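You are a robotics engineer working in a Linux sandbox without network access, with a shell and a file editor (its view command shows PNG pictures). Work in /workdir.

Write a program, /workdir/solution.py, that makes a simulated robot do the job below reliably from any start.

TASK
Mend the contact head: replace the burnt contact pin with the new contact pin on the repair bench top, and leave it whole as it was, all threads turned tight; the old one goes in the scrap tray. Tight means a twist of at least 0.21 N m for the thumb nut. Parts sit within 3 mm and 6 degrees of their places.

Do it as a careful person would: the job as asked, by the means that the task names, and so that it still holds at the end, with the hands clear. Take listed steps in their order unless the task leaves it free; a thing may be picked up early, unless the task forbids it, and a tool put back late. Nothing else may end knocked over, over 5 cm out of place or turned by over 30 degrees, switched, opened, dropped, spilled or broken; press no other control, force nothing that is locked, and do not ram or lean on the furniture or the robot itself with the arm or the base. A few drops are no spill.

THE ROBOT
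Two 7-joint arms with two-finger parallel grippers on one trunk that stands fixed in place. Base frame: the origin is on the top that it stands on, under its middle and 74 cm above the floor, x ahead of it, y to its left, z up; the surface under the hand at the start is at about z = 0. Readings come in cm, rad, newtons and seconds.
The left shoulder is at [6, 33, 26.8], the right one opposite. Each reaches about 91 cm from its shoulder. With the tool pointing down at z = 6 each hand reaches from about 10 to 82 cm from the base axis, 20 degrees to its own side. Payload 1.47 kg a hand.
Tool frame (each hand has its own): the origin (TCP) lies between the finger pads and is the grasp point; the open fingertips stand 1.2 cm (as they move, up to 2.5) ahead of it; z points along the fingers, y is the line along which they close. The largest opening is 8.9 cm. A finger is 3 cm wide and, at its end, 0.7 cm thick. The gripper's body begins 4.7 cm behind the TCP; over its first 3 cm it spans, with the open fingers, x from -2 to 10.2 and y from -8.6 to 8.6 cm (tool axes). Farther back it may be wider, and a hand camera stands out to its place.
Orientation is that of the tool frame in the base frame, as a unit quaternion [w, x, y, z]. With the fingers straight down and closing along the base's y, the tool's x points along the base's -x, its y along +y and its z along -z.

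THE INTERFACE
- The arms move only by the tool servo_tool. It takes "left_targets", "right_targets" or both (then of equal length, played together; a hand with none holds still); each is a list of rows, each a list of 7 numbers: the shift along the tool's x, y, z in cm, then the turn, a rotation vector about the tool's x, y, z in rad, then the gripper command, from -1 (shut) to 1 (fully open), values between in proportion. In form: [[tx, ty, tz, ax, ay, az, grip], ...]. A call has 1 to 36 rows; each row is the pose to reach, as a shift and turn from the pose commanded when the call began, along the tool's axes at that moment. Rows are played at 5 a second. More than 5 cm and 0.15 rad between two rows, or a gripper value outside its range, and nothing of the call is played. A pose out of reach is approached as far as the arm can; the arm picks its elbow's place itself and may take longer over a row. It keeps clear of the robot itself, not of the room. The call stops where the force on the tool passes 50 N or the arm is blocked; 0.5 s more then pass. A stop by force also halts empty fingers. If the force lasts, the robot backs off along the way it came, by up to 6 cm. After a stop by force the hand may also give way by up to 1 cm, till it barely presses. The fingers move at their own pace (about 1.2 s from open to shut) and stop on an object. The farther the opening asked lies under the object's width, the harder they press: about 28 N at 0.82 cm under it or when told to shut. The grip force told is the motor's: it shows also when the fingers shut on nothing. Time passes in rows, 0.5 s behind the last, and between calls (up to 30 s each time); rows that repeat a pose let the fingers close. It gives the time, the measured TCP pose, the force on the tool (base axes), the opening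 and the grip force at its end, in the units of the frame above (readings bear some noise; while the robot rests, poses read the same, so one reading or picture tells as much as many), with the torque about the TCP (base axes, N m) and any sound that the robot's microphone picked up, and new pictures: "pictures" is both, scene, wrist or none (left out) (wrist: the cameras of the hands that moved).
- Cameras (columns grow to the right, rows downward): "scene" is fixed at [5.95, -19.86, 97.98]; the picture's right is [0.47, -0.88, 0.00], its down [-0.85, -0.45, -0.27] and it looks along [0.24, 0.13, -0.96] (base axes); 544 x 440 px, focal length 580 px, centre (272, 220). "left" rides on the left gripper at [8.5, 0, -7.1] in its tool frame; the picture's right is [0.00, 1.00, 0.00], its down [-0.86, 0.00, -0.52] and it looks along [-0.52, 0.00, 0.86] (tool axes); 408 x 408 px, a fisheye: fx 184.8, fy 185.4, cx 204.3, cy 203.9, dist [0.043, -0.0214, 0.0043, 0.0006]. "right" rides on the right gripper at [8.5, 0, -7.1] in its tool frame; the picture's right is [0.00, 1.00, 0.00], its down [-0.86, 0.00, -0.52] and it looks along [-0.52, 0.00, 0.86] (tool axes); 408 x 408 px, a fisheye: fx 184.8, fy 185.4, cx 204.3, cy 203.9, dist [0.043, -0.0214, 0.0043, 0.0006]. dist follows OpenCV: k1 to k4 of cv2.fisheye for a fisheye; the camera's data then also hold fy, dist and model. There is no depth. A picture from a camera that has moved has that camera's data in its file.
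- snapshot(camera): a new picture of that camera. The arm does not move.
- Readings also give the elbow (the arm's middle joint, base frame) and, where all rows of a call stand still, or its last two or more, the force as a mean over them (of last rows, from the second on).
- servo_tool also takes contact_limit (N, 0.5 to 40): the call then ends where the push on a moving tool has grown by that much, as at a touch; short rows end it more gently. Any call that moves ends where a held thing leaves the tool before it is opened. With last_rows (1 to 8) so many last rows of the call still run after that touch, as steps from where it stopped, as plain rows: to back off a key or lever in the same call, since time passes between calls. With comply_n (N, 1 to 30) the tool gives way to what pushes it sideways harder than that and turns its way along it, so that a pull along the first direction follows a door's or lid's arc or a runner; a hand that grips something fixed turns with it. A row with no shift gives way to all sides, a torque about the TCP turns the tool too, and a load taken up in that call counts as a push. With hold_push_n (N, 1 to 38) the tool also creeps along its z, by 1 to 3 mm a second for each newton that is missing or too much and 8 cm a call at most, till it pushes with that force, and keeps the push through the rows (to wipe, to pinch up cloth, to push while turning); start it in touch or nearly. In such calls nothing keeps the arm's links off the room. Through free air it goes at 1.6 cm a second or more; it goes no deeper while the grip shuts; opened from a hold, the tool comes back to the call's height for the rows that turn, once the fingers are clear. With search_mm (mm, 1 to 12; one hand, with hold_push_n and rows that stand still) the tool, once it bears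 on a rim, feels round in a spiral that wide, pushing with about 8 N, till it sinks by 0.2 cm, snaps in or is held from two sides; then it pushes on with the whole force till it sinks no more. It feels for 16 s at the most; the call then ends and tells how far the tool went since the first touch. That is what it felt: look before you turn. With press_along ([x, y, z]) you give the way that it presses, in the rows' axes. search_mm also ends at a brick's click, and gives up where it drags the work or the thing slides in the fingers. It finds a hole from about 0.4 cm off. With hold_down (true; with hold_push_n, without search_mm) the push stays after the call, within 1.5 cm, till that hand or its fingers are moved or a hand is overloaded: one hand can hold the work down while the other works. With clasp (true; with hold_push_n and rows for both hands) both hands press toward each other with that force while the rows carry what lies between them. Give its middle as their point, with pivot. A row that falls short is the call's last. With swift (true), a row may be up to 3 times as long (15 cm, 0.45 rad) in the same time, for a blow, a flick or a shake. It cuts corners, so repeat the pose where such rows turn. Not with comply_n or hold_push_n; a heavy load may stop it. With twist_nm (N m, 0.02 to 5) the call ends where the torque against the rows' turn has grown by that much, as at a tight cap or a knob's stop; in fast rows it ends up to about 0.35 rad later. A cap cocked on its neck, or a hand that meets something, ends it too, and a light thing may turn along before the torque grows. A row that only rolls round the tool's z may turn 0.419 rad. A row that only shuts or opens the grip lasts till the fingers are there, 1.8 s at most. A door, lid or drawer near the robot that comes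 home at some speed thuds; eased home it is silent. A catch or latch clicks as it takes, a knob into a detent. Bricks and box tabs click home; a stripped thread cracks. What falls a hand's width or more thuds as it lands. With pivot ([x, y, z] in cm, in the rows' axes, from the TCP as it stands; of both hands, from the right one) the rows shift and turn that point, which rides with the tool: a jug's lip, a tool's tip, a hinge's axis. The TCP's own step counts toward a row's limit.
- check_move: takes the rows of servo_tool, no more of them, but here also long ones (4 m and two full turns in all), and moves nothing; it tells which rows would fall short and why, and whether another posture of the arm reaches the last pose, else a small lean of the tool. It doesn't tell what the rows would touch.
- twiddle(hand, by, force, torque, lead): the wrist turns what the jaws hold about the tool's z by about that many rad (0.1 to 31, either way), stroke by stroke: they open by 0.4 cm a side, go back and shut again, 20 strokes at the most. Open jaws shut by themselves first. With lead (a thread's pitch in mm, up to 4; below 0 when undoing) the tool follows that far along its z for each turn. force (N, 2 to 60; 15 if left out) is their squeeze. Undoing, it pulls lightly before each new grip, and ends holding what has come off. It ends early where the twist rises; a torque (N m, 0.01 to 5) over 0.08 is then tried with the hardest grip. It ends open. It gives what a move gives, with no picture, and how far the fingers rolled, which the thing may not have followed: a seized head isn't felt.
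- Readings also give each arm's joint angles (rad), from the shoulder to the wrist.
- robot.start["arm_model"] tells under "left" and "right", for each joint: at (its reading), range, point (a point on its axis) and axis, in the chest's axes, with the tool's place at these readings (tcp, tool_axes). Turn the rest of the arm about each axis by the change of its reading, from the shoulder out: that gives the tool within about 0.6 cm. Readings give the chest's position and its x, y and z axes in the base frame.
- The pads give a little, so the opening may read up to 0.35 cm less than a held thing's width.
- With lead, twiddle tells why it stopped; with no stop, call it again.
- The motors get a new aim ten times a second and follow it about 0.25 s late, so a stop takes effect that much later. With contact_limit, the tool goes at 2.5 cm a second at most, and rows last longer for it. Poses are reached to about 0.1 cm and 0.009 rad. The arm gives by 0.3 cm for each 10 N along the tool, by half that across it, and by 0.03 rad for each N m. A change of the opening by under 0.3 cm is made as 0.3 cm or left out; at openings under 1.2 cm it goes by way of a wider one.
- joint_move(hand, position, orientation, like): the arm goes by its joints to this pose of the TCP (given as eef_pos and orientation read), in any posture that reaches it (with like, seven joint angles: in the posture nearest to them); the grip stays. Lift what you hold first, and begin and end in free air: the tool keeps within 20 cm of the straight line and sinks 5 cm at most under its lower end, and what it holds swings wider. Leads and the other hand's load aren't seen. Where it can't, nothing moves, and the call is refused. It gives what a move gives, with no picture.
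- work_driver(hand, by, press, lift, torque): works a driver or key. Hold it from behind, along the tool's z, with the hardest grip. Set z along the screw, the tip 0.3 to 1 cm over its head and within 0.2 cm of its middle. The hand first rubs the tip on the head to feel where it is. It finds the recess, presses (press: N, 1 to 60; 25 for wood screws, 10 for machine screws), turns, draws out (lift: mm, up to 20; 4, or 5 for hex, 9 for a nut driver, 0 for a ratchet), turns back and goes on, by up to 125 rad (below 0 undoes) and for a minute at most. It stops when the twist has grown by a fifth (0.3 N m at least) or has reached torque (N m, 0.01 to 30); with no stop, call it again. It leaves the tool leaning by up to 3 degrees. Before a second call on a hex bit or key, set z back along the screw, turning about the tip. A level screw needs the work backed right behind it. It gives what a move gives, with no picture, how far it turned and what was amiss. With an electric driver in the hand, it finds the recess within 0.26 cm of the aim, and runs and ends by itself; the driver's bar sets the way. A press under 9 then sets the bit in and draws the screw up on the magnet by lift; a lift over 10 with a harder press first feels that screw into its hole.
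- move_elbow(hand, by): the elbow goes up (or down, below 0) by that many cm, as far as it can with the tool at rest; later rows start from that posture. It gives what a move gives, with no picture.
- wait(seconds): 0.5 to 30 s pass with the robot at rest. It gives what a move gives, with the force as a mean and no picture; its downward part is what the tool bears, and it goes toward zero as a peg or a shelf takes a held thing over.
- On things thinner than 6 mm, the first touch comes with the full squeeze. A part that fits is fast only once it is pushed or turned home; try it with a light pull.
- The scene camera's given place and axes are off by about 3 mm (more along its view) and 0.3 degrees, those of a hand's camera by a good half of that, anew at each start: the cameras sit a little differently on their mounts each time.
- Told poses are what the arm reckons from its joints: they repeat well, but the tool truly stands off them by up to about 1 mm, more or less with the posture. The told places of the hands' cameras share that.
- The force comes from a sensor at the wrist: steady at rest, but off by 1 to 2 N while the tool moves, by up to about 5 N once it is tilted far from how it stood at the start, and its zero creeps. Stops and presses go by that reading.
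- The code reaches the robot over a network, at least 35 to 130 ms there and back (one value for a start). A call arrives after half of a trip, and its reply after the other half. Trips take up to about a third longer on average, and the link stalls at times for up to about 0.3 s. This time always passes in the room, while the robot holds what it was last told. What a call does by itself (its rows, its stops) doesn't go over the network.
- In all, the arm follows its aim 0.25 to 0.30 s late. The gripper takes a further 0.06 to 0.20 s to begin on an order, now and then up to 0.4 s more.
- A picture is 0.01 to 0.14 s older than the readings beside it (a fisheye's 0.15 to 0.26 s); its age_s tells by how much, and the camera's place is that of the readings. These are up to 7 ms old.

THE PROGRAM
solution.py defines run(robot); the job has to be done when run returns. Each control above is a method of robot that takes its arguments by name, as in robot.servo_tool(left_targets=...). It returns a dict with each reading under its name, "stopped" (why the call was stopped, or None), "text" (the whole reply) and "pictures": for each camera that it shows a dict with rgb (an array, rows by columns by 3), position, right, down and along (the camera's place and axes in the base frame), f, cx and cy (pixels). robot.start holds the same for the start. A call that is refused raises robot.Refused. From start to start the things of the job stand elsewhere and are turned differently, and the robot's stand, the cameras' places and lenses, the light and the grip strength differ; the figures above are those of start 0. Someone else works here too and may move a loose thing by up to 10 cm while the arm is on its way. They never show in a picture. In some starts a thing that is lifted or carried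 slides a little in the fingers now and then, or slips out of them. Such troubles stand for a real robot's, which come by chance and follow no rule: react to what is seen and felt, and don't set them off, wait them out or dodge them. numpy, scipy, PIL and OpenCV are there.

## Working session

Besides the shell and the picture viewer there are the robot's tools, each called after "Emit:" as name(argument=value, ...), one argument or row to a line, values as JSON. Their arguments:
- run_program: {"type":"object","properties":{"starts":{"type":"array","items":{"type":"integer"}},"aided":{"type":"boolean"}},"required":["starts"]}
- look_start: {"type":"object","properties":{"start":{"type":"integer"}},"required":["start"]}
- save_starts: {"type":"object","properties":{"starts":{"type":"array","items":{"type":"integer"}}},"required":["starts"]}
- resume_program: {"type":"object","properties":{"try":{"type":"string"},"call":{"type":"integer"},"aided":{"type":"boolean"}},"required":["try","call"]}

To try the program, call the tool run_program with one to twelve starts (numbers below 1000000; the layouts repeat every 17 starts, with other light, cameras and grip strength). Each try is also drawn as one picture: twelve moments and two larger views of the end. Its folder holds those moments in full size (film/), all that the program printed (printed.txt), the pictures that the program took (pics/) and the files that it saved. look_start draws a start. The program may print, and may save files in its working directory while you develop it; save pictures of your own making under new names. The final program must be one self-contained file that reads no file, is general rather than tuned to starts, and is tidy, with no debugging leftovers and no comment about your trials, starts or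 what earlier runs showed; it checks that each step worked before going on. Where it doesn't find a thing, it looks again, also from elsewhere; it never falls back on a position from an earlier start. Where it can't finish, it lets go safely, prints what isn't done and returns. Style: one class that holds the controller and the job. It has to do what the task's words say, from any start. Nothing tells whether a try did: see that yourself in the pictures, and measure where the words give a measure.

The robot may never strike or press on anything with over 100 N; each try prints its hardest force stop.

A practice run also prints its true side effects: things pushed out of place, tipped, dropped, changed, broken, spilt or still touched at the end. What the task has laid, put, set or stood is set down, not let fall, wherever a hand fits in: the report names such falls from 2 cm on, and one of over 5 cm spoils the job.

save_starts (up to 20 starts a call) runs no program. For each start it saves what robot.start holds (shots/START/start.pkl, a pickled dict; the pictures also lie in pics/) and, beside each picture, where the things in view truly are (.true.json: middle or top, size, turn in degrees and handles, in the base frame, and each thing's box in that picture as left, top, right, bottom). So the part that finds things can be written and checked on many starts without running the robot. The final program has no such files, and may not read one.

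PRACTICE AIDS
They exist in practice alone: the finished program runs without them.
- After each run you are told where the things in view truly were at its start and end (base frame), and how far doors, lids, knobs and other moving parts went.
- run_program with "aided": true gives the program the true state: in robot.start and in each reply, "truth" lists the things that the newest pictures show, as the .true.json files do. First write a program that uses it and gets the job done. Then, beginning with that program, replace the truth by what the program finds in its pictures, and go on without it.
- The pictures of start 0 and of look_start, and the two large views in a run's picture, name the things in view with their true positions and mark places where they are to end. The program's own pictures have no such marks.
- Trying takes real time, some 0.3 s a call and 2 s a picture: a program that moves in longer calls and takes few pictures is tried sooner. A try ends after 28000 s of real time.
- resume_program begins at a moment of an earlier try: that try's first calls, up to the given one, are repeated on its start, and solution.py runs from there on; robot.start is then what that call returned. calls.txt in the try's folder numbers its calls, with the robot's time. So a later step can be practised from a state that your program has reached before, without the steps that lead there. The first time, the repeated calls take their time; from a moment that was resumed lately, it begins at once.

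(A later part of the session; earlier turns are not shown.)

```bash
cd /workdir && cat build.sh && wc -l src/* && cat src/a_head.py
```

```text
#!/bin/sh
# ./build.sh final | ./build.sh ["(steps, count, salt, (min_cm, max_cm))"]
cd /workdir
if [ "$1" = final ]; then cat src/*.py > solution.py; else cat src/*.py dev/tail.py | sed "s/__DROPS__/${1:-None}/" > solution.py; fi
python3 -m py_compile solution.py && wc -l solution.py
  241 src/a_head.py
  201 src/b_vision.py
  167 src/c_search.py
  283 src/d_motion.py
  173 src/e_find.py
  312 src/f_handle.py
  174 src/g_job.py
 1551 total
"""Replace the burnt pin of the contact head. Lengths are in cm, angles in rad, forces in N."""
import heapq
from itertools import product
from types import SimpleNamespace

import cv2
import numpy as np
from scipy.ndimage import map_coordinates
from scipy.spatial.transform import Rotation

UP = np.array([0.0, 0.0, 1.0])
SHOULDERS = {"left": np.array([6.0, 33.0]), "right": np.array([6.0, -33.0])}
FULL_GAP = 8.88
FINGERTIP = 2.46  # how far nearly shut fingers reach past the TCP
PAD = 1.5  # half the width of a finger
LEAN_RANGE = (-0.6, 1.16)  # how far the camera's side of the hand can be lowered and raised close to the bench
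WRIST_RANGE = 2.7  # greatest angle between the hand's heading and the arm's direction
CELL = 0.3  # grid of the maps that pictures are laid onto

# The head, in its own frame: x along the bars, z up from the bench.
PLATE_Z, DISC_Z, TOP_Z = 1.63, 5.0, 9.4
STUD_X, STUD_TOP = 7.6, 9.2
SOCKET_X = (-2.8, 0.0, 2.8)
PITCH, THREAD_TURNS = 0.125, 6.0
TRAY_FLOOR = 0.4
CLUTTER_Z = 2.4  # about how high the small things are that have no part in the job
CARRY_Z = 12.0  # the lowest point of the hand or its load travels this high
SURVEY_Z = 32.0  # above everything that stands on the bench
TWIST = 0.27  # N m, well over the 0.21 that counts as tight

# The ways in which parts come to rest: a tilt, how far they can rock from it on an edge, and a roll.
NUT_RESTS = ((0.0, 0.7, 0.0), (np.pi / 2, 0.0, 0.0), (np.pi, 0.7, 0.0))
BAR_RESTS = ((0.0, 0.8, 0.0), (0.0, 0.8, np.pi / 2))
PIN_RESTS = ((0.0, 0.0, 0.0), (1.645, 0.8, 0.0))
# The jaws take a part by its width, at a level over its foot, and reach down by the depth from there.
# It can sink in them by the slide and still be held. It shows as the material.
PARTS = {name: SimpleNamespace(width=width, level=level, depth=depth, slide=slide, material=material, rests=rests)
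         for name, width, level, depth, slide, material, rests in (
             ("nut", 3.0, 0.74, 0.72, 0.7, "dark", NUT_RESTS),
             ("clamp bar", 2.6, 0.4, 0.4, 0.7, "steel", BAR_RESTS),
             ("guide bar", 3.4, 0.5, 0.5, 0.7, "lime", BAR_RESTS),
             ("new pin", 1.2, 4.5, 1.35, 2.45, "gold", PIN_RESTS),
             ("burnt pin", 1.2, 4.5, 1.35, 2.45, "burnt", PIN_RESTS))}

# Weights on bench-relative RGB under which a surface is brighter than what lies beside it.
CONTRAST = {
    "light": (0.4, 0.3, 0.3),
    "dark": (-0.4, -0.4, -0.3),
    "green": (-0.6, 2.4, -2.0),
    "gold": (1.3, 0.3, -1.8),
    "red": (1.0, -0.6, -0.5),
}


def wrap(angle):
    return (angle + np.pi) % (2 * np.pi) - np.pi


def unit(vectors):
    return vectors / np.maximum(np.linalg.norm(vectors, axis=-1, keepdims=True), 1e-9)


def ramp(value, low, high):
    return np.clip((value - low) / (high - low), 0, 1)


def direction(angle):
    return np.array([np.cos(angle), np.sin(angle)])


def frame(x=0.0, y=0.0, z=0.0, rx=0.0, ry=0.0, yaw=0.0):
    """A 4 x 4 pose from a shift and a rotation vector."""
    pose = np.eye(4)
    pose[:3, :3] = Rotation.from_rotvec([rx, ry, yaw]).as_matrix()
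    pose[:3, 3] = x, y, z
    return pose


def hand_pose(xy, z, heading, lean=0.0):
    """A tool pose with the fingers down and the camera's side toward the heading, raised by the lean."""
    return frame(xy[0], xy[1], z, yaw=heading) @ frame(ry=-lean) @ frame(rx=np.pi)


def raised(pose, by):
    return frame(z=by) @ pose


def grounded(pose):
    return frame(*pose[:2, 3], yaw=yaw_of(pose))


def stands(pose):
    """Whether a pose is about upright and on the bench."""
    return pose[2, 2] > 0.985 and abs(pose[2, 3]) < 0.3


def placed(pose, points):
    return np.asarray(points) @ pose[:3, :3].T + pose[:3, 3]


def yaw_of(pose):
    return np.arctan2(pose[1, 0], pose[0, 0])


def lean_of(pose):
    return np.arcsin(np.clip(pose[2, 0], -1, 1))


def release_lean(grip):
    """The hand's lean that brings a part, held as the grip says, nearest to upright."""
    return np.clip(np.arctan2(grip[0, 2], -grip[2, 2]), *LEAN_RANGE)


def other_hand(hand):
    return "left" if hand == "right" else "right"


def is_round(name):
    return name == "nut" or "pin" in name


def apart(pose, other):
    """The distance and the angle between two poses."""
    step = np.linalg.inv(pose) @ other
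    return np.linalg.norm(step[:3, 3]), np.arccos(np.clip((np.trace(step) - 2) / 2, -1, 1))


def solid(colour, size, z0, z1, at=(0.0, 0.0), shows="outline"):
    """An upright cylinder (size: radius) or box (size: two half lengths) with points along its edges.

    shows tells which edges a picture can be trusted for: the whole "outline", its upper part (the "skyline"),
    the top "rim", the rim of a "hole", or "nothing" for a solid that only hides others.
    """
    if np.isscalar(size):
        count = int(np.clip(size * 20, 12, 96))
        sides = direction(np.arange(count) * 2 * np.pi / count).T
        reach = np.full(count, size)
        rim, rim_sides = sides * size, sides
        corners = unit(sides + np.roll(sides, -1, 0)) * size
    else:
        sides = np.array([[1.0, 0], [0, 1], [-1, 0], [0, -1]])
        reach = np.tile(size, 2)
        corners = (sides + np.roll(sides, -1, 0)) * size
        counts = [max(2, int(size[(k + 1) % 2] * 5)) for k in range(4)]
        rim = np.vstack([np.linspace(corners[k - 1], corners[k], n + 2)[1:-1] for k, n in enumerate(counts)])
        rim_sides = np.repeat(sides, counts, 0)

    def lifted(flat, z=0.0):
        return np.c_[flat, np.full(len(flat), z)]

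    ups = np.tile(UP, (len(rim), 1))
    edges = [(lifted(rim + at, z1), lifted(rim_sides), ups)]
    if shows in ("outline", "hole"):
        edges.append((lifted(rim + at, z0), lifted(rim_sides), -ups))
    if shows == "outline":
        for z in np.linspace(z0, z1, int((z1 - z0) / 0.25) + 2)[1:-1]:
            edges.append((lifted(corners + at, z), lifted(sides), lifted(np.roll(sides, -1, 0))))
    points, faces_a, faces_b = (np.vstack(column) for column in zip(*edges))
    return SimpleNamespace(
        colour=colour, shows=shows, middle=np.array([*at, (z0 + z1) / 2]), points=points, faces_a=faces_a, faces_b=faces_b,
        normals=np.vstack([lifted(sides), UP, -UP]), offsets=np.r_[reach + sides @ at, z1, -z0])


def bar(colour, half_width, thickness, stud_hole, pin_hole):
    holes = [(stud_hole, x) for x in (-STUD_X, STUD_X)] + [(pin_hole, x) for x in SOCKET_X]
    return [solid(colour, (9.2, half_width), 0, thickness)] + [
        solid(None, radius, 0, thickness, (x, 0), "hole") for radius, x in holes]


def pin(colour):
    return [solid("gold", 0.42, 0, 1.75), solid("gold", 0.87, 1.75, 2.3), solid("gold", 0.6, 2.3, 3.7),
            solid(colour, 0.6, 3.7, 5.5), solid(colour, 0.47, 5.5, 5.9), solid(colour, 0.26, 5.9, 6.08)]


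def patch(material, z, weight, band, half=(0.0, 0.0), x=0.0):
    """A level area that should (or, with a weight below zero, should not) look like a material.

    It is made of the points whose distance from a rectangle round (x, 0) lies within band.
    """
    return SimpleNamespace(material=material, z=z, weight=weight, band=band, half=half, x=x)


# Things as the cameras see them.
SHAPES = {
    "head": [solid("green", (10.0, 6.5), 0, PLATE_Z, shows="skyline"),
             solid("light", 5.6, PLATE_Z, DISC_Z, shows="rim"),
             solid(None, (9.5, 2.1), DISC_Z, TOP_Z, shows="nothing")]
    + [solid(None, 1.0, PLATE_Z, DISC_Z, (x, 0), "nothing") for x in (-STUD_X, STUD_X)]
    + [solid("dark", 0.173, PLATE_Z, PLATE_Z + 0.54, at, "hole") for at in product((-8.5, 8.5), (-5.0, 5.0))],
    "nut": [solid("dark", 1.5, 0.56, 1.47), solid("dark", 0.9, 0, 0.56), solid("dark", 0.455, 0, 1.47, shows="hole")],
    "clamp bar": bar(None, 1.3, 0.8, 0.47, 0.745),
    "guide bar": bar("green", 1.7, 1.0, 0.44, 0.65),
    "sound pin": pin("gold"),
    "new pin": pin("gold"),
    "burnt pin": pin("dark"),
    "tray": [solid("red", (6.4, 4.9), 1.2, 2.5)],
}
# Things as they stand in the way, and points on their outsides.
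BODIES = {name: [body for body in shape if body.shows != "hole"] for name, shape in SHAPES.items()}
BODIES["head"] = SHAPES["head"][:2] + [solid(None, radius, PLATE_Z, top, (x, 0)) for x in (-STUD_X, STUD_X)
                                       for radius, top in ((1.0, 5.6), (0.4, STUD_TOP))]
BODIES["tray"] = [solid(None, (6.5, 5.0), 0, TRAY_FLOOR)] + [
    solid(None, size, 0, 2.5, side * np.array(at)) for side in (-1, 1)
    for size, at in (((0.25, 5.0), (6.25, 0)), ((6.5, 0.25), (0, 4.75)))]
OUTLINES = {name: np.vstack([body.points[::3] for body in bodies]) for name, bodies in BODIES.items()}
# Things as they are searched for.
PATCHES = {
    "head": [patch("green", PLATE_Z, 0.35, (0.01, 1.3), (8.5, 5.0)), patch("bench", 1.0, 0.2, (0.8, 2.5), (10.0, 6.5)),
             patch("light", DISC_Z, 0.45, (2.5, 5.2)), patch("light", DISC_Z, -0.3, (6.3, 7.5)),
             patch("gold", 8.0, 0.3, (0, 0.6), (2.8, 0.0))],
    "nut": [patch("dark", 1.2, 1.0, (0, 1.3)), patch("dark", 1.2, -1.0, (2.1, 2.8))],
    "clamp bar": [patch("steel", 0.8, 1.2, (0, 0.01), (9.0, 1.1)), patch("steel", 0.8, -1.0, (0.6, 1.6), (9.2, 1.3))],
    "guide bar": [patch("lime", 0.8, 1.3, (0, 0.01), (9.0, 1.5)), patch("lime", 0.8, -1.2, (0.7, 1.7), (9.2, 1.7))],
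    "new pin": [patch("gold", 2.0, 0.35, (0, 0.7)), patch("gold", 3.8, 0.35, (0, 0.45)), patch("gold", 5.6, 0.3, (0, 0.4)),
                patch("gold", 8.5, -0.3, (0, 0.4)), patch("light", 3.0, -0.7, (1.3, 2.5))],
    "burnt pin": [patch("gold", 2.0, 0.5, (0, 0.7)), patch("dark", 4.8, 0.5, (0, 0.45))],
    "tray": [patch("red", 1.5, 1.0, (0, 0.01), (6.2, 4.7)), patch("red", 1.5, -1.0, (0.9, 2.0), (6.5, 5.0))],
}


class ContactHeadRepair:
    """Takes the head apart with one arm, swaps the pin and builds the head up again.

    An InterruptedError means that a step has to be begun again, a RuntimeError that the job cannot go on.
    """

    def __init__(self, robot):
        self.robot = robot
        self.reading = robot.start
        self.hand = self.worker = "right"  # the hand that moves now, and the one that does the job
        self.aim = self.tool  # the pose last asked for, which later rows count from
        self.gap = FULL_GAP  # the opening last asked for
        self.mounts = {hand: np.zeros(6) for hand in SHOULDERS}  # how far their cameras sit off their told places
        self.tints = {}  # the bench's tint as each camera has seen it from high up
        self.things = []
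        self.held = None
        self.mishaps = []  # tool poses that turned out to be no good
        self.head = self.tray = None
        self.bench_map = None
        self.undone = ["the whole job"]
```

```bash
cd /workdir && cat src/d_motion.py
```

```text
    # ------------------------------------------------------------------ moving the arm

    def read(self, name):
        return np.array(self.reading[f"{self.hand}_{name}"], float)

    @property
    def tool(self):
        pose = np.eye(4)
        pose[:3, :3] = Rotation.from_quat(np.roll(self.read("orientation"), -1)).as_matrix()
        pose[:3, 3] = self.read("eef_pos")
        return pose

    def polar(self, pose):
        """A pose's distance and direction from the shoulder, and its heading relative to that direction."""
        offset = pose[:2, 3] - SHOULDERS[self.hand]
        azimuth = np.arctan2(offset[1], offset[0])
        return np.linalg.norm(offset), azimuth, wrap(yaw_of(pose) - azimuth)

    @staticmethod
    def spare_reach(hand, spots):
        """How far spots are within what an arm serves: off its shoulder, off the robot's pole and not behind that."""
        shoulder = SHOULDERS[hand]
        radius = np.linalg.norm(spots - shoulder, axis=1)
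        behind_pole = np.outer(np.minimum(spots @ unit(shoulder), 0), unit(shoulder))
        return np.min([radius - 19, 64 - radius, np.linalg.norm(spots - behind_pole, axis=1) - 14], 0)

    def wrist(self):
        """The present relative heading, counted on the side to which the last joint is wound."""
        wrist = self.polar(self.tool)[2]
        wound = self.read("joint angles")[6] * (1 if self.hand == "left" else -1)
        return wrist if abs(lean_of(self.tool)) > 0.1 else wound + wrap(wrist - wound)

    def rows(self, poses, longest=0.148):
        """The first poses as rows: as many as one call takes. Only a roll about the fingers may turn by more."""
        rows, last = [], np.zeros(3)
        for pose in poses[:36]:
            step = np.linalg.inv(self.aim) @ pose
            turn = Rotation.from_matrix(step[:3, :3]).as_rotvec()
            turn = min(turn, turn - 2 * np.pi * unit(turn), key=lambda option: np.linalg.norm(option - last))
            too_long = np.linalg.norm(turn - last) > longest and np.linalg.norm((turn - last)[:2]) > 0.01
            if rows and (too_long or np.linalg.norm(turn) > 6):
                break
            last = turn
            rows.append([*step[:3, 3].tolist(), *turn.tolist(), float(np.clip(2 * self.gap / FULL_GAP - 1, -1, 1))])
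        return rows

    def reaches(self, poses):
        rows = self.rows(poses[::-1][::len(poses) // 37 + 1][::-1], longest=np.inf)
        return "every row is in reach" in self.robot.check_move(**{f"{self.hand}_targets": rows})["text"]

    def play(self, poses, **options):
        """Go through the poses; False if a touch, a twist or the end of the arm's reach cut that short."""
        while poses:
            rows = self.rows(poses)
            try:
                self.reading = self.robot.servo_tool(**{f"{self.hand}_targets": rows}, **options)
            except self.robot.Refused:
                return False
            arrived = self.track_aim(poses[len(rows) - 1])
            part = self.held
            if part and ("left the tool" in (self.reading["stopped"] or "") or not self.grips(part)):
                part.pose, part.lost, self.held = self.tool @ part.grip, True, None
                raise InterruptedError(f"the {part.name} slipped out of the fingers")
            if not arrived:
                return False
            poses = poses[len(rows):]
        return True

    def track_aim(self, pose):
        """Keep count of the commanded pose; the scattering readings only correct its drift. True if it was reached."""
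        error = np.linalg.inv(pose) @ self.tool
        shift, turn = error[:3, 3], Rotation.from_matrix(error[:3, :3]).as_rotvec()
        arrived = not self.reading["stopped"] and np.linalg.norm(shift) < 0.8 and np.linalg.norm(turn) < 0.1
        self.aim = pose @ frame(*np.r_[shift, turn] * (0.3 if arrived else 1.0))
        return arrived

    @staticmethod
    def line(start, goal, step=3.5):
        turn = Rotation.from_matrix(start[:3, :3].T @ goal[:3, :3]).as_rotvec()
        shift = goal[:3, 3] - start[:3, 3]
        count = int(max(1, np.ceil(np.linalg.norm(shift) / step), np.ceil(np.linalg.norm(turn) / 0.13)))
        return [frame(*shift * part) @ start @ frame(0, 0, 0, *turn * part) for part in np.linspace(0, 1, count + 1)[1:]]

    def move(self, goal, step=2.5, hold=0, **options):
        return self.play(self.line(self.aim, goal, step) + [goal] * hold, **options)

    def lift(self, by, **options):
        return self.move(raised(self.aim, by), **options)

    def rise_clear(self):
        self.lift(max(0.5, CARRY_Z - self.lowest(self.aim)))

    def roll(self, by, rise=0.0, step=0.41, **options):
        """Turn the hand about its fingers, anticlockwise from above; a first still row lets the jaws move."""
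        count = int(max(1, np.ceil(abs(by) / step)))
        start = self.aim
        poses = [start @ frame(z=-rise * part, yaw=-by * part) for part in np.linspace(0, 1, count + 1)]
        return self.play(poses + poses[-1:], **options)

    def set_gap(self, gap):
        self.gap = gap
        self.play([self.aim] * 3)

    def grips(self, part):
        """Whether something stops the jaws that is no wider than the part."""
        return self.gap + 0.4 < self.read("finger_gap") < PARTS[part.name].width + 0.6

    def route(self, goal, height, detour, parts):
        """The poses at the parts (0 to 1) of a level way of the upright hand to above the goal.

        It swings round the shoulder and keeps the wrist off its end stops. The detour is a shift and a turn
        of the wrist on the way, and how early they are greatest.
        """
        shift, turn, early = detour
        start, end = (np.array(self.polar(pose)) for pose in (self.aim, goal))
        start[2] = self.wrist() + wrap(start[2] - self.wrist())
        radius, azimuth, wrist = (start + np.outer(parts, end - start)).T
        bump = np.sin(np.pi * (parts + early * parts * (1 - parts)))
        x, y = radius * direction(azimuth) + np.outer(shift, bump)
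        limit = max(WRIST_RANGE, abs(start[2]), abs(end[2]))
        headings = np.arctan2(y, x) + np.clip(wrist + turn * bump, -limit, limit)
        poses = np.tile(hand_pose(SHOULDERS[self.hand], height, 0.0), (len(parts), 1, 1))
        poses[:, :3, :3] = Rotation.from_rotvec(np.outer(headings, UP)).as_matrix() @ poses[:, :3, :3]
        poses[:, :2, 3] += np.c_[x, y]
        return poses

    def way_to(self, goal):
        """The poses of the roomiest way to above the goal from which the arm can come down to it, or None."""
        below = max(pose[2, 3] - self.lowest(pose) for pose in (self.aim, goal, hand_pose((0, 0), 0, 0)))
        height = max(CARRY_Z + below, goal[2, 3])
        if not self.bench_map or self.map_rooms(self.hand_points(raised(self.aim, height - self.aim[2, 3]))).min() < 1.0:
            height = max(height, min(self.aim[2, 3], SURVEY_Z))
        hand, parts = self.hand_points(np.eye(4)), np.linspace(0, 1, 25)

        def badness(detour):
            poses = self.route(goal, height, detour, parts)
            rooms = self.map_rooms(hand @ poses[:, :3, :3].transpose(0, 2, 1) + poses[:, None, :3, 3]).min(1)
            rooms = np.minimum(rooms, 2.0 + self.spare_reach(self.hand, poses[:, :2, 3]))
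            return np.sum(np.maximum(2.0 - rooms, 0) ** 2) + 0.05 * np.linalg.norm(detour[0]) + 0.2 * abs(detour[1])

        def way(detour):
            poses = self.route(goal, height, detour, parts)
            efforts = [max(np.divide(apart(*pair), (3.5, 0.13))) + 1e-6 for pair in zip(poses, poses[1:])]
            steps = np.linspace(0, sum(efforts), int(sum(efforts)) + 2)
            poses = list(self.route(goal, height, detour, np.interp(steps, np.cumsum([0] + efforts), parts)))
            first, last = (raised(pose, height - pose[2, 3]) for pose in (self.aim, goal))
            poses = self.line(self.aim, first)[:-1] + self.line(first, poses[0]) + poses[1:] + self.line(poses[-1], last)
            return poses if self.reaches(poses + self.line(last, goal)) else None

        direct = ((0, 0), 0, 0)
        poses = way(direct) if badness(direct) < 0.3 else None
        if poses is None:
            shifts = [(0, 0)] + [size * direction(angle) for size in (4, 8, 14) for angle in np.arange(8) * np.pi / 4]
            detours = sorted(product(shifts, (0, -1.2, 1.2), (0, -0.8, 0.8)), key=badness)
            poses = next(filter(None, map(way, detours[:3] + detours[3:40:8])), None)
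        return poses

    def travel(self, goal):
        """Rise, go over to the goal and come down to it, by feel wherever something might be in the way."""
        if np.linalg.norm(goal[:2, 3] - self.aim[:2, 3]) > 1.0 or apart(goal, self.aim)[1] > 0.2:
            way = self.way_to(goal)
            tight = way and min(self.map_rooms(self.hand_points(pose)).min() for pose in way) < 0
            if not way or not self.play(way, **({"contact_limit": 7} if tight else {})):
                self.mishaps.append(goal)
                raise InterruptedError("the way is blocked")
        down = self.lowest(goal) < min(CARRY_Z - 1.0, self.lowest(self.aim) - 0.5)
        if not self.move(goal, **({"step": 0.5, "contact_limit": 5} if down else {})):
            self.mishaps.append(goal)
            raise InterruptedError("something is in the way")

    def straighten(self):
        """Bring the empty hand upright, and a wrist that has folded over in leaning back to its usual side."""
        if abs(lean_of(self.aim)) > 0.05:
            self.rise_clear()
            self.move(hand_pose(self.aim[:2, 3], max(self.aim[2, 3], CARRY_Z + FINGERTIP), yaw_of(self.aim)))
        if abs(self.read("joint angles")[4]) > 1.6 or self.read("joint angles")[5] < 0:
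            self.lift(SURVEY_Z + 12 - self.aim[2, 3])
            azimuth = self.polar(self.aim)[1]
            pose = hand_pose(SHOULDERS[self.hand] + 38 * direction(azimuth), SURVEY_Z + 12, azimuth)
            self.reading = self.robot.joint_move(
                hand=self.hand, position=pose[:3, 3].tolist(), like=[float(azimuth), 0, 0, 1.7, 0, 1.3, 0],
                orientation=np.roll(Rotation.from_matrix(pose[:3, :3]).as_quat(), 1).tolist())
            self.aim = self.tool

    # ------------------------------------------------------------------ room on the bench

    def map_bench(self, views):
        """Distances to whatever is not plain bench, apart from the things of the job, and to the bulky part of it."""
        grid = self.grid((25.0, 0.0), 69.0)
        looks, seen = self.evidence(views, "bench", np.insert(grid, 2, 0.0, 2))
        free = looks * seen > np.clip(0.5 * seen, 0.5, 1.5)
        for thing in self.things:
            if not thing.seated:
                cells = ((placed(thing.pose, OUTLINES[thing.name])[:, :2] - grid[0, 0]) / CELL).round().astype(np.int32)
                area = cv2.fillConvexPoly(np.zeros(free.shape, np.uint8), cv2.convexHull(cells), 1)
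                free |= cv2.dilate(area, np.ones((13, 13))) > 0

        def wider_than(width):
            size = int(width / CELL) | 1
            disc = cv2.getStructuringElement(cv2.MORPH_ELLIPSE, (size, size))
            blocked = cv2.morphologyEx((~free).astype(np.uint8), cv2.MORPH_OPEN, disc)
            return CELL * (cv2.distanceTransform(1 - blocked, cv2.DIST_L2, 5) - cv2.distanceTransform(blocked, cv2.DIST_L2, 5))

        tall = wider_than(7.5)
        self.bench_map = SimpleNamespace(corner=grid[0, 0], low=wider_than(1.0), tall=tall,
                                         bulk=np.insert(grid[(tall < 0.5) & (tall > -20)], 2, 0.0, 1))

    def on_map(self, layer, points):
        cells = (points[..., :2] - self.bench_map.corner) / CELL
        return map_coordinates(layer, (cells[..., 1], cells[..., 0]), order=1)

    @staticmethod
    def distance(name, pose, points):
        """About how far each point is from a thing; below zero inside it."""
        local = placed(np.linalg.inv(pose), points)
        return np.min([(local @ body.normals.T - body.offsets).max(1) for body in BODIES[name]], 0)

    def map_rooms(self, points):
        """How far each point is from what the bench map shows."""
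        if self.bench_map is None:
            return np.full(points.shape[:-1], np.inf)
        low, tall = (self.on_map(layer, points) for layer in (self.bench_map.low, self.bench_map.tall))
        return np.minimum(np.maximum(low, points[..., 2] - 3.5), np.maximum(tall, points[..., 2] - (SURVEY_Z - 4)))

    def rooms(self, points, ignore=()):
        """How far each point is from the nearest thing in its way."""
        rooms = self.map_rooms(points)
        for thing in self.things:
            if all(thing is not other for other in (self.held, *ignore)):
                near = np.linalg.norm(points - thing.pose[:3, 3], axis=1) < 19
                rooms[near] = np.minimum(rooms[near], self.distance(thing.name, thing.pose, points[near]))
        return rooms

    def hand_points(self, tool, loaded=True):
        """Points on the outside of the hand, its camera and its load."""
        half = min(self.gap, 5.0) / 2
        finger = [(half, FINGERTIP), (half + 0.8, FINGERTIP), (half + 1.1, 1.6), (half + 1.5, 0.8),
                  (half + 2.3, -0.6), (half + 3.2, -2.0), (half + 4.3, -3.3), (half + 5.5, -4.7)]
        points = [(x, side * y, z) for x in np.linspace(-PAD, PAD, 4) for side in (-1, 1) for y, z in finger]
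        points += [(x, y, -4.7) for x in np.linspace(-2.2, 10.4, 8) for y in (-2.5, 0, 2.5)]
        points += [(*np.interp(-z, (7, 10, 17, 24), (4, 5, 5, 7)) * direction(angle), z)
                   for angle in np.arange(10) * np.pi / 5 for z in np.linspace(-7, -24, 8)]
        if self.held and loaded:
            points += list(placed(self.held.grip, OUTLINES[self.held.name]))
        return placed(tool, points)

    def lowest(self, tool):
        return self.hand_points(tool)[:, 2].min()

    def wrist_room(self, tool):
        """How far things are from the bulge of the wrist, which stands off toward the shoulder and feels no touch."""
        inward = np.r_[SHOULDERS[self.hand] - tool[:2, 3], 0] @ tool[:3, :2]
        middles = placed(tool, [(*offset * unit(inward), -24.7) for offset in (0.0, 7.6)])
        return min(self.rooms(middles).min(), middles[:, 2].min()) - 6.0

    def awkwardness(self, pose, ignore):
        """What speaks against a tool pose: little room, a wound-up wrist, much turning, or bad luck there before."""
        radius, _, wrist = self.polar(pose)
        strain = max(0, abs(wrist) - (WRIST_RANGE if radius > 24 else 2.0))
        points = self.hand_points(pose, loaded=False)
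        rooms = np.min([self.rooms(points + rise * UP, ignore) for rise in (0.6, 3.0, 6.0)], 0)
        rooms -= 0.8 * ((pose[:3, 3] - points) @ pose[:3, 2] > 5)
        crowding = 0.04 * np.sum(1 / (np.maximum(rooms, 0) + 0.1) ** 2) + 10 * max(0, -rooms.min())
        crowding += 30 * max(0, 1.0 - self.wrist_room(pose))
        mishaps = sum(5 * np.exp(-np.sum((np.array(apart(pose, other)) / (4.0, 0.6)) ** 2)) for other in self.mishaps)
        return 30 * strain + crowding + mishaps + 0.1 * abs(wrist - self.wrist())

    def choose(self, options, what, ignore=()):
        """Of options with a tool pose and a cost, the best one that the arm can get to."""
        queue = [(option.cost, index, False) for index, option in enumerate(options)]
        heapq.heapify(queue)
        barred = []
        while queue and len(barred) < 40:
            cost, index, judged = heapq.heappop(queue)
            pose = options[index].tool
            if not judged:
                heapq.heappush(queue, (cost + self.awkwardness(pose, ignore), index, True))
            elif not any(np.all(np.less(apart(pose, other), (3.0, 0.1))) for other in barred):
                if self.way_to(pose):
                    return options[index]
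                barred.append(pose)
        raise RuntimeError(f"the arm cannot get to {what}")
```

```bash
cd /workdir && cat src/e_find.py
```

```text
    # ------------------------------------------------------------------ finding things

    def look(self):
        self.reading = self.robot.wait(seconds=0.5)
        picture = self.robot.snapshot(camera=self.hand)["pictures"][self.hand]
        return self.make_view(picture, self.tool, self.read("finger_gap"))

    def look_round(self, xy, z, wrists=(-2.35, -0.8, 0.8, 2.35)):
        """Pictures of a place with the hand turned several ways, over it or as near as there is room."""
        self.straighten()
        inward = unit(np.array([26.0, 0.6 * SHOULDERS[self.hand][1]]) - xy)
        views = []
        for wrist in wrists if self.wrist() < 0 else wrists[::-1]:
            for shift in (0.0, 7.0, 14.0):
                radius, azimuth, _ = self.polar(frame(*(xy + shift * inward)))
                pose = hand_pose(SHOULDERS[self.hand] + np.clip(radius, 22, 55) * direction(azimuth), z, azimuth + wrist)
                if self.rooms(self.hand_points(pose)).min() > 1.0 and self.way_to(pose):
                    self.travel(pose)
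                    views.append(self.look())
                    break
        return views

    def add(self, name, seat=None, seated=False):
        thing = SimpleNamespace(name=name, pose=np.eye(4), seat=seat, seated=seated, lost=False,
                                turns=0.0, balks=0, grip=None, square=False)
        self.things.append(thing)
        return thing

    def note(self, thing, pose):
        """Record a new pose of a thing, keeping the sense of one whose two ends look alike."""
        if not is_round(thing.name) and abs(wrap(yaw_of(pose) - yaw_of(thing.pose))) > np.pi / 2:
            pose = pose @ frame(yaw=np.pi)
        thing.pose = pose
        for part in self.things:
            if part.seated:
                part.pose = raised(self.head.pose @ part.seat, np.clip(part.turns, 0, THREAD_TURNS) * PITCH)

    def sight(self, thing, views):
        """Bring a thing's pose up to date; False if the views do not show it."""
        if thing.seated:
            thing = self.head
        standing = stands(thing.pose)
        pose, support = self.fit_resting(views, thing.name, grounded(thing.pose) if standing else thing.pose)
        if support < (0.7 if standing else 0.4):
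            pose = self.find(views, thing, thing.pose[:2, 3], 14.0) if standing else None
        if pose is not None:
            self.note(thing, pose)
        return pose is not None

    def spot(self, thing, xy, z, radius):
        """The pose of a thing within the radius of a place, from a round of pictures taken there; or None."""
        views = self.look_round(xy, z)
        if not views:
            return None
        if thing.name not in PARTS:
            return self.find(views, thing, xy, radius)
        for other in self.things:
            if other is not thing and not other.seated and np.linalg.norm(other.pose[:2, 3] - xy) < 18:
                if not self.sight(other, views) and other.name in PARTS and not other.lost:
                    pose = self.locate(views, other, other.pose[:2, 3], 8.0)
                    self.note(other, other.pose if pose is None else pose)
        return self.locate(views, thing, xy, radius)

    def seek(self, thing):
        """Look for a thing from near where it was, and then from high above and farther off."""
        if thing.seated:
            thing = self.head
        origin = thing.pose[:2, 3]
        for offset, z, radius in (((0, 0), 17.0, 18.0), ((0, 0), SURVEY_Z, 40.0), ((0, -18), SURVEY_Z, 40.0),
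                                  ((0, 18), SURVEY_Z, 40.0), ((-14, 0), 17.0, 25.0), ((14, 0), 17.0, 25.0)):
            pose = self.spot(thing, origin + offset, z, radius)
            if pose is not None and (z == SURVEY_Z or np.linalg.norm(pose[:2, 3] - origin - offset) > 8):
                pose = self.spot(thing, pose[:2, 3], 17.0, 5.0)
            if pose is not None:
                if thing.name in PARTS and thing.name != "nut":
                    thing.seated = apart(pose, self.head.pose @ thing.seat)[0] < 0.4 and pose[2, 2] > 0.99
                self.note(thing, pose)
                thing.lost = False
                return
        raise RuntimeError(f"the {thing.name} is nowhere to be seen")

    def confirm(self, thing):
        """Look at a thing; True if it is still about where it was thought to be."""
        marks = [(0, 0, 0), (0, 0, 3)] if is_round(thing.name) else [(-STUD_X, 0, 0), (STUD_X, 0, 0)]
        before = placed(thing.pose, marks)
        if not self.sight(thing, [self.look()]):
            self.seek(thing)
        return np.linalg.norm(placed(thing.pose, marks) - before, axis=1).max() < 0.8

    def approach(self, thing, plan):
        """Take the hand through the poses of plan(), which depend on where the thing is, and see it from each."""
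        def unmoved_from(pose):
            self.travel(pose)
            return self.confirm(thing)

        for _ in range(5):
            choice, poses = plan()
            if all(unmoved_from(pose) for pose in poses):
                return choice
        raise InterruptedError(f"the {thing.name} does not stay in one place")

    def draw_back(self, hand, z):
        """Raise a hand and draw it in toward its shoulder."""
        self.hand = hand
        self.aim = self.tool
        radius, azimuth, _ = self.polar(self.tool)
        self.lift(max(0.0, SURVEY_Z - self.tool[2, 3]))
        xy = SHOULDERS[hand] + min(radius, 25.0) * direction(azimuth)
        self.move(hand_pose(xy, z, azimuth + np.clip(self.wrist(), -2.4, 2.4)), step=3.5)

    def work_with(self, hand):
        """Put the other arm away and bring this one in."""
        self.draw_back(other_hand(hand), 58.0)
        self.draw_back(hand, SURVEY_Z)

    def survey(self):
        """Find everything, choose the arm, measure its camera's mount and map the bench."""
        scene = self.make_view(self.reading["pictures"]["scene"])
        self.head = head = self.add("head")
        middle = (28.0, 0.0)
        pose = self.find([scene], head, middle, 40.0)
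        for hand in SHOULDERS:
            if pose is None:
                self.draw_back(hand, 45.0)
                pose = self.find([self.look()], head, middle, 45.0)
        if pose is None:
            raise RuntimeError("the contact head is nowhere to be seen")
        head.pose = pose
        self.worker = min(SHOULDERS, key=lambda hand: np.linalg.norm(SHOULDERS[hand] - pose[:2, 3]))
        self.work_with(self.worker)

        views = self.look_round(pose[:2, 3], SURVEY_Z, (-2.2, 0.0, 2.2))
        if not views or not self.sight(head, views):
            self.seek(head)
        tray, new_pin = self.add("tray"), self.add("new pin", frame(0, 0, 3.2))
        for thing in (tray, new_pin):
            pose = self.find(views, thing, head.pose[:2, 3], 45.0)
            thing.pose, thing.lost = (head.pose, True) if pose is None else (pose, False)
        self.map_bench(views + [scene])
        near = self.measure_head()
        for thing in (tray, new_pin):
            if thing.lost:
                self.seek(thing)
        self.map_bench(views + near + [scene])
        self.tray = tray

        gold = self.pin_colours(near)
        if np.sort(gold)[1] - gold.min() < 0.25:
            raise RuntimeError("no pin of the head looks burnt")
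        new_pin.seat = frame(SOCKET_X[gold.argmin()], 0, 3.2)
        for x in np.delete(SOCKET_X, gold.argmin()):
            self.add("sound pin", frame(x, 0, 3.2), seated=True)
        return new_pin

    def measure_head(self):
        """Fix the head's pose and the camera's mount together, from close pictures on all sides."""
        for _ in range(3):
            views = self.look_round(self.head.pose[:2, 3], 15.0)
            if len(views) > 1 and self.sight(self.head, views[-1:]):
                pose, support = self.fit(views, "head", grounded(self.head.pose), (1, 1, 0, 0, 0, 0.1), (5, 3, 2, 1.5, 1.5),
                                         (0.2, 0.2, 0.2, 0.003, 0.003, 0.003))
                if support > 0.75:
                    self.note(self.head, pose)
                    return views
                self.mounts[self.hand] = np.zeros(6)
            self.seek(self.head)
        raise RuntimeError("the contact head cannot be measured")

    def pin_colours(self, views):
        """How golden the tip of the pin in each socket looks."""
        tips = placed(self.head.pose, [[(x, 0, z) for z in (8.9, 9.1, 9.2)] for x in SOCKET_X])
        return self.evidence(views, "gold", tips)[0].mean(1)
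```

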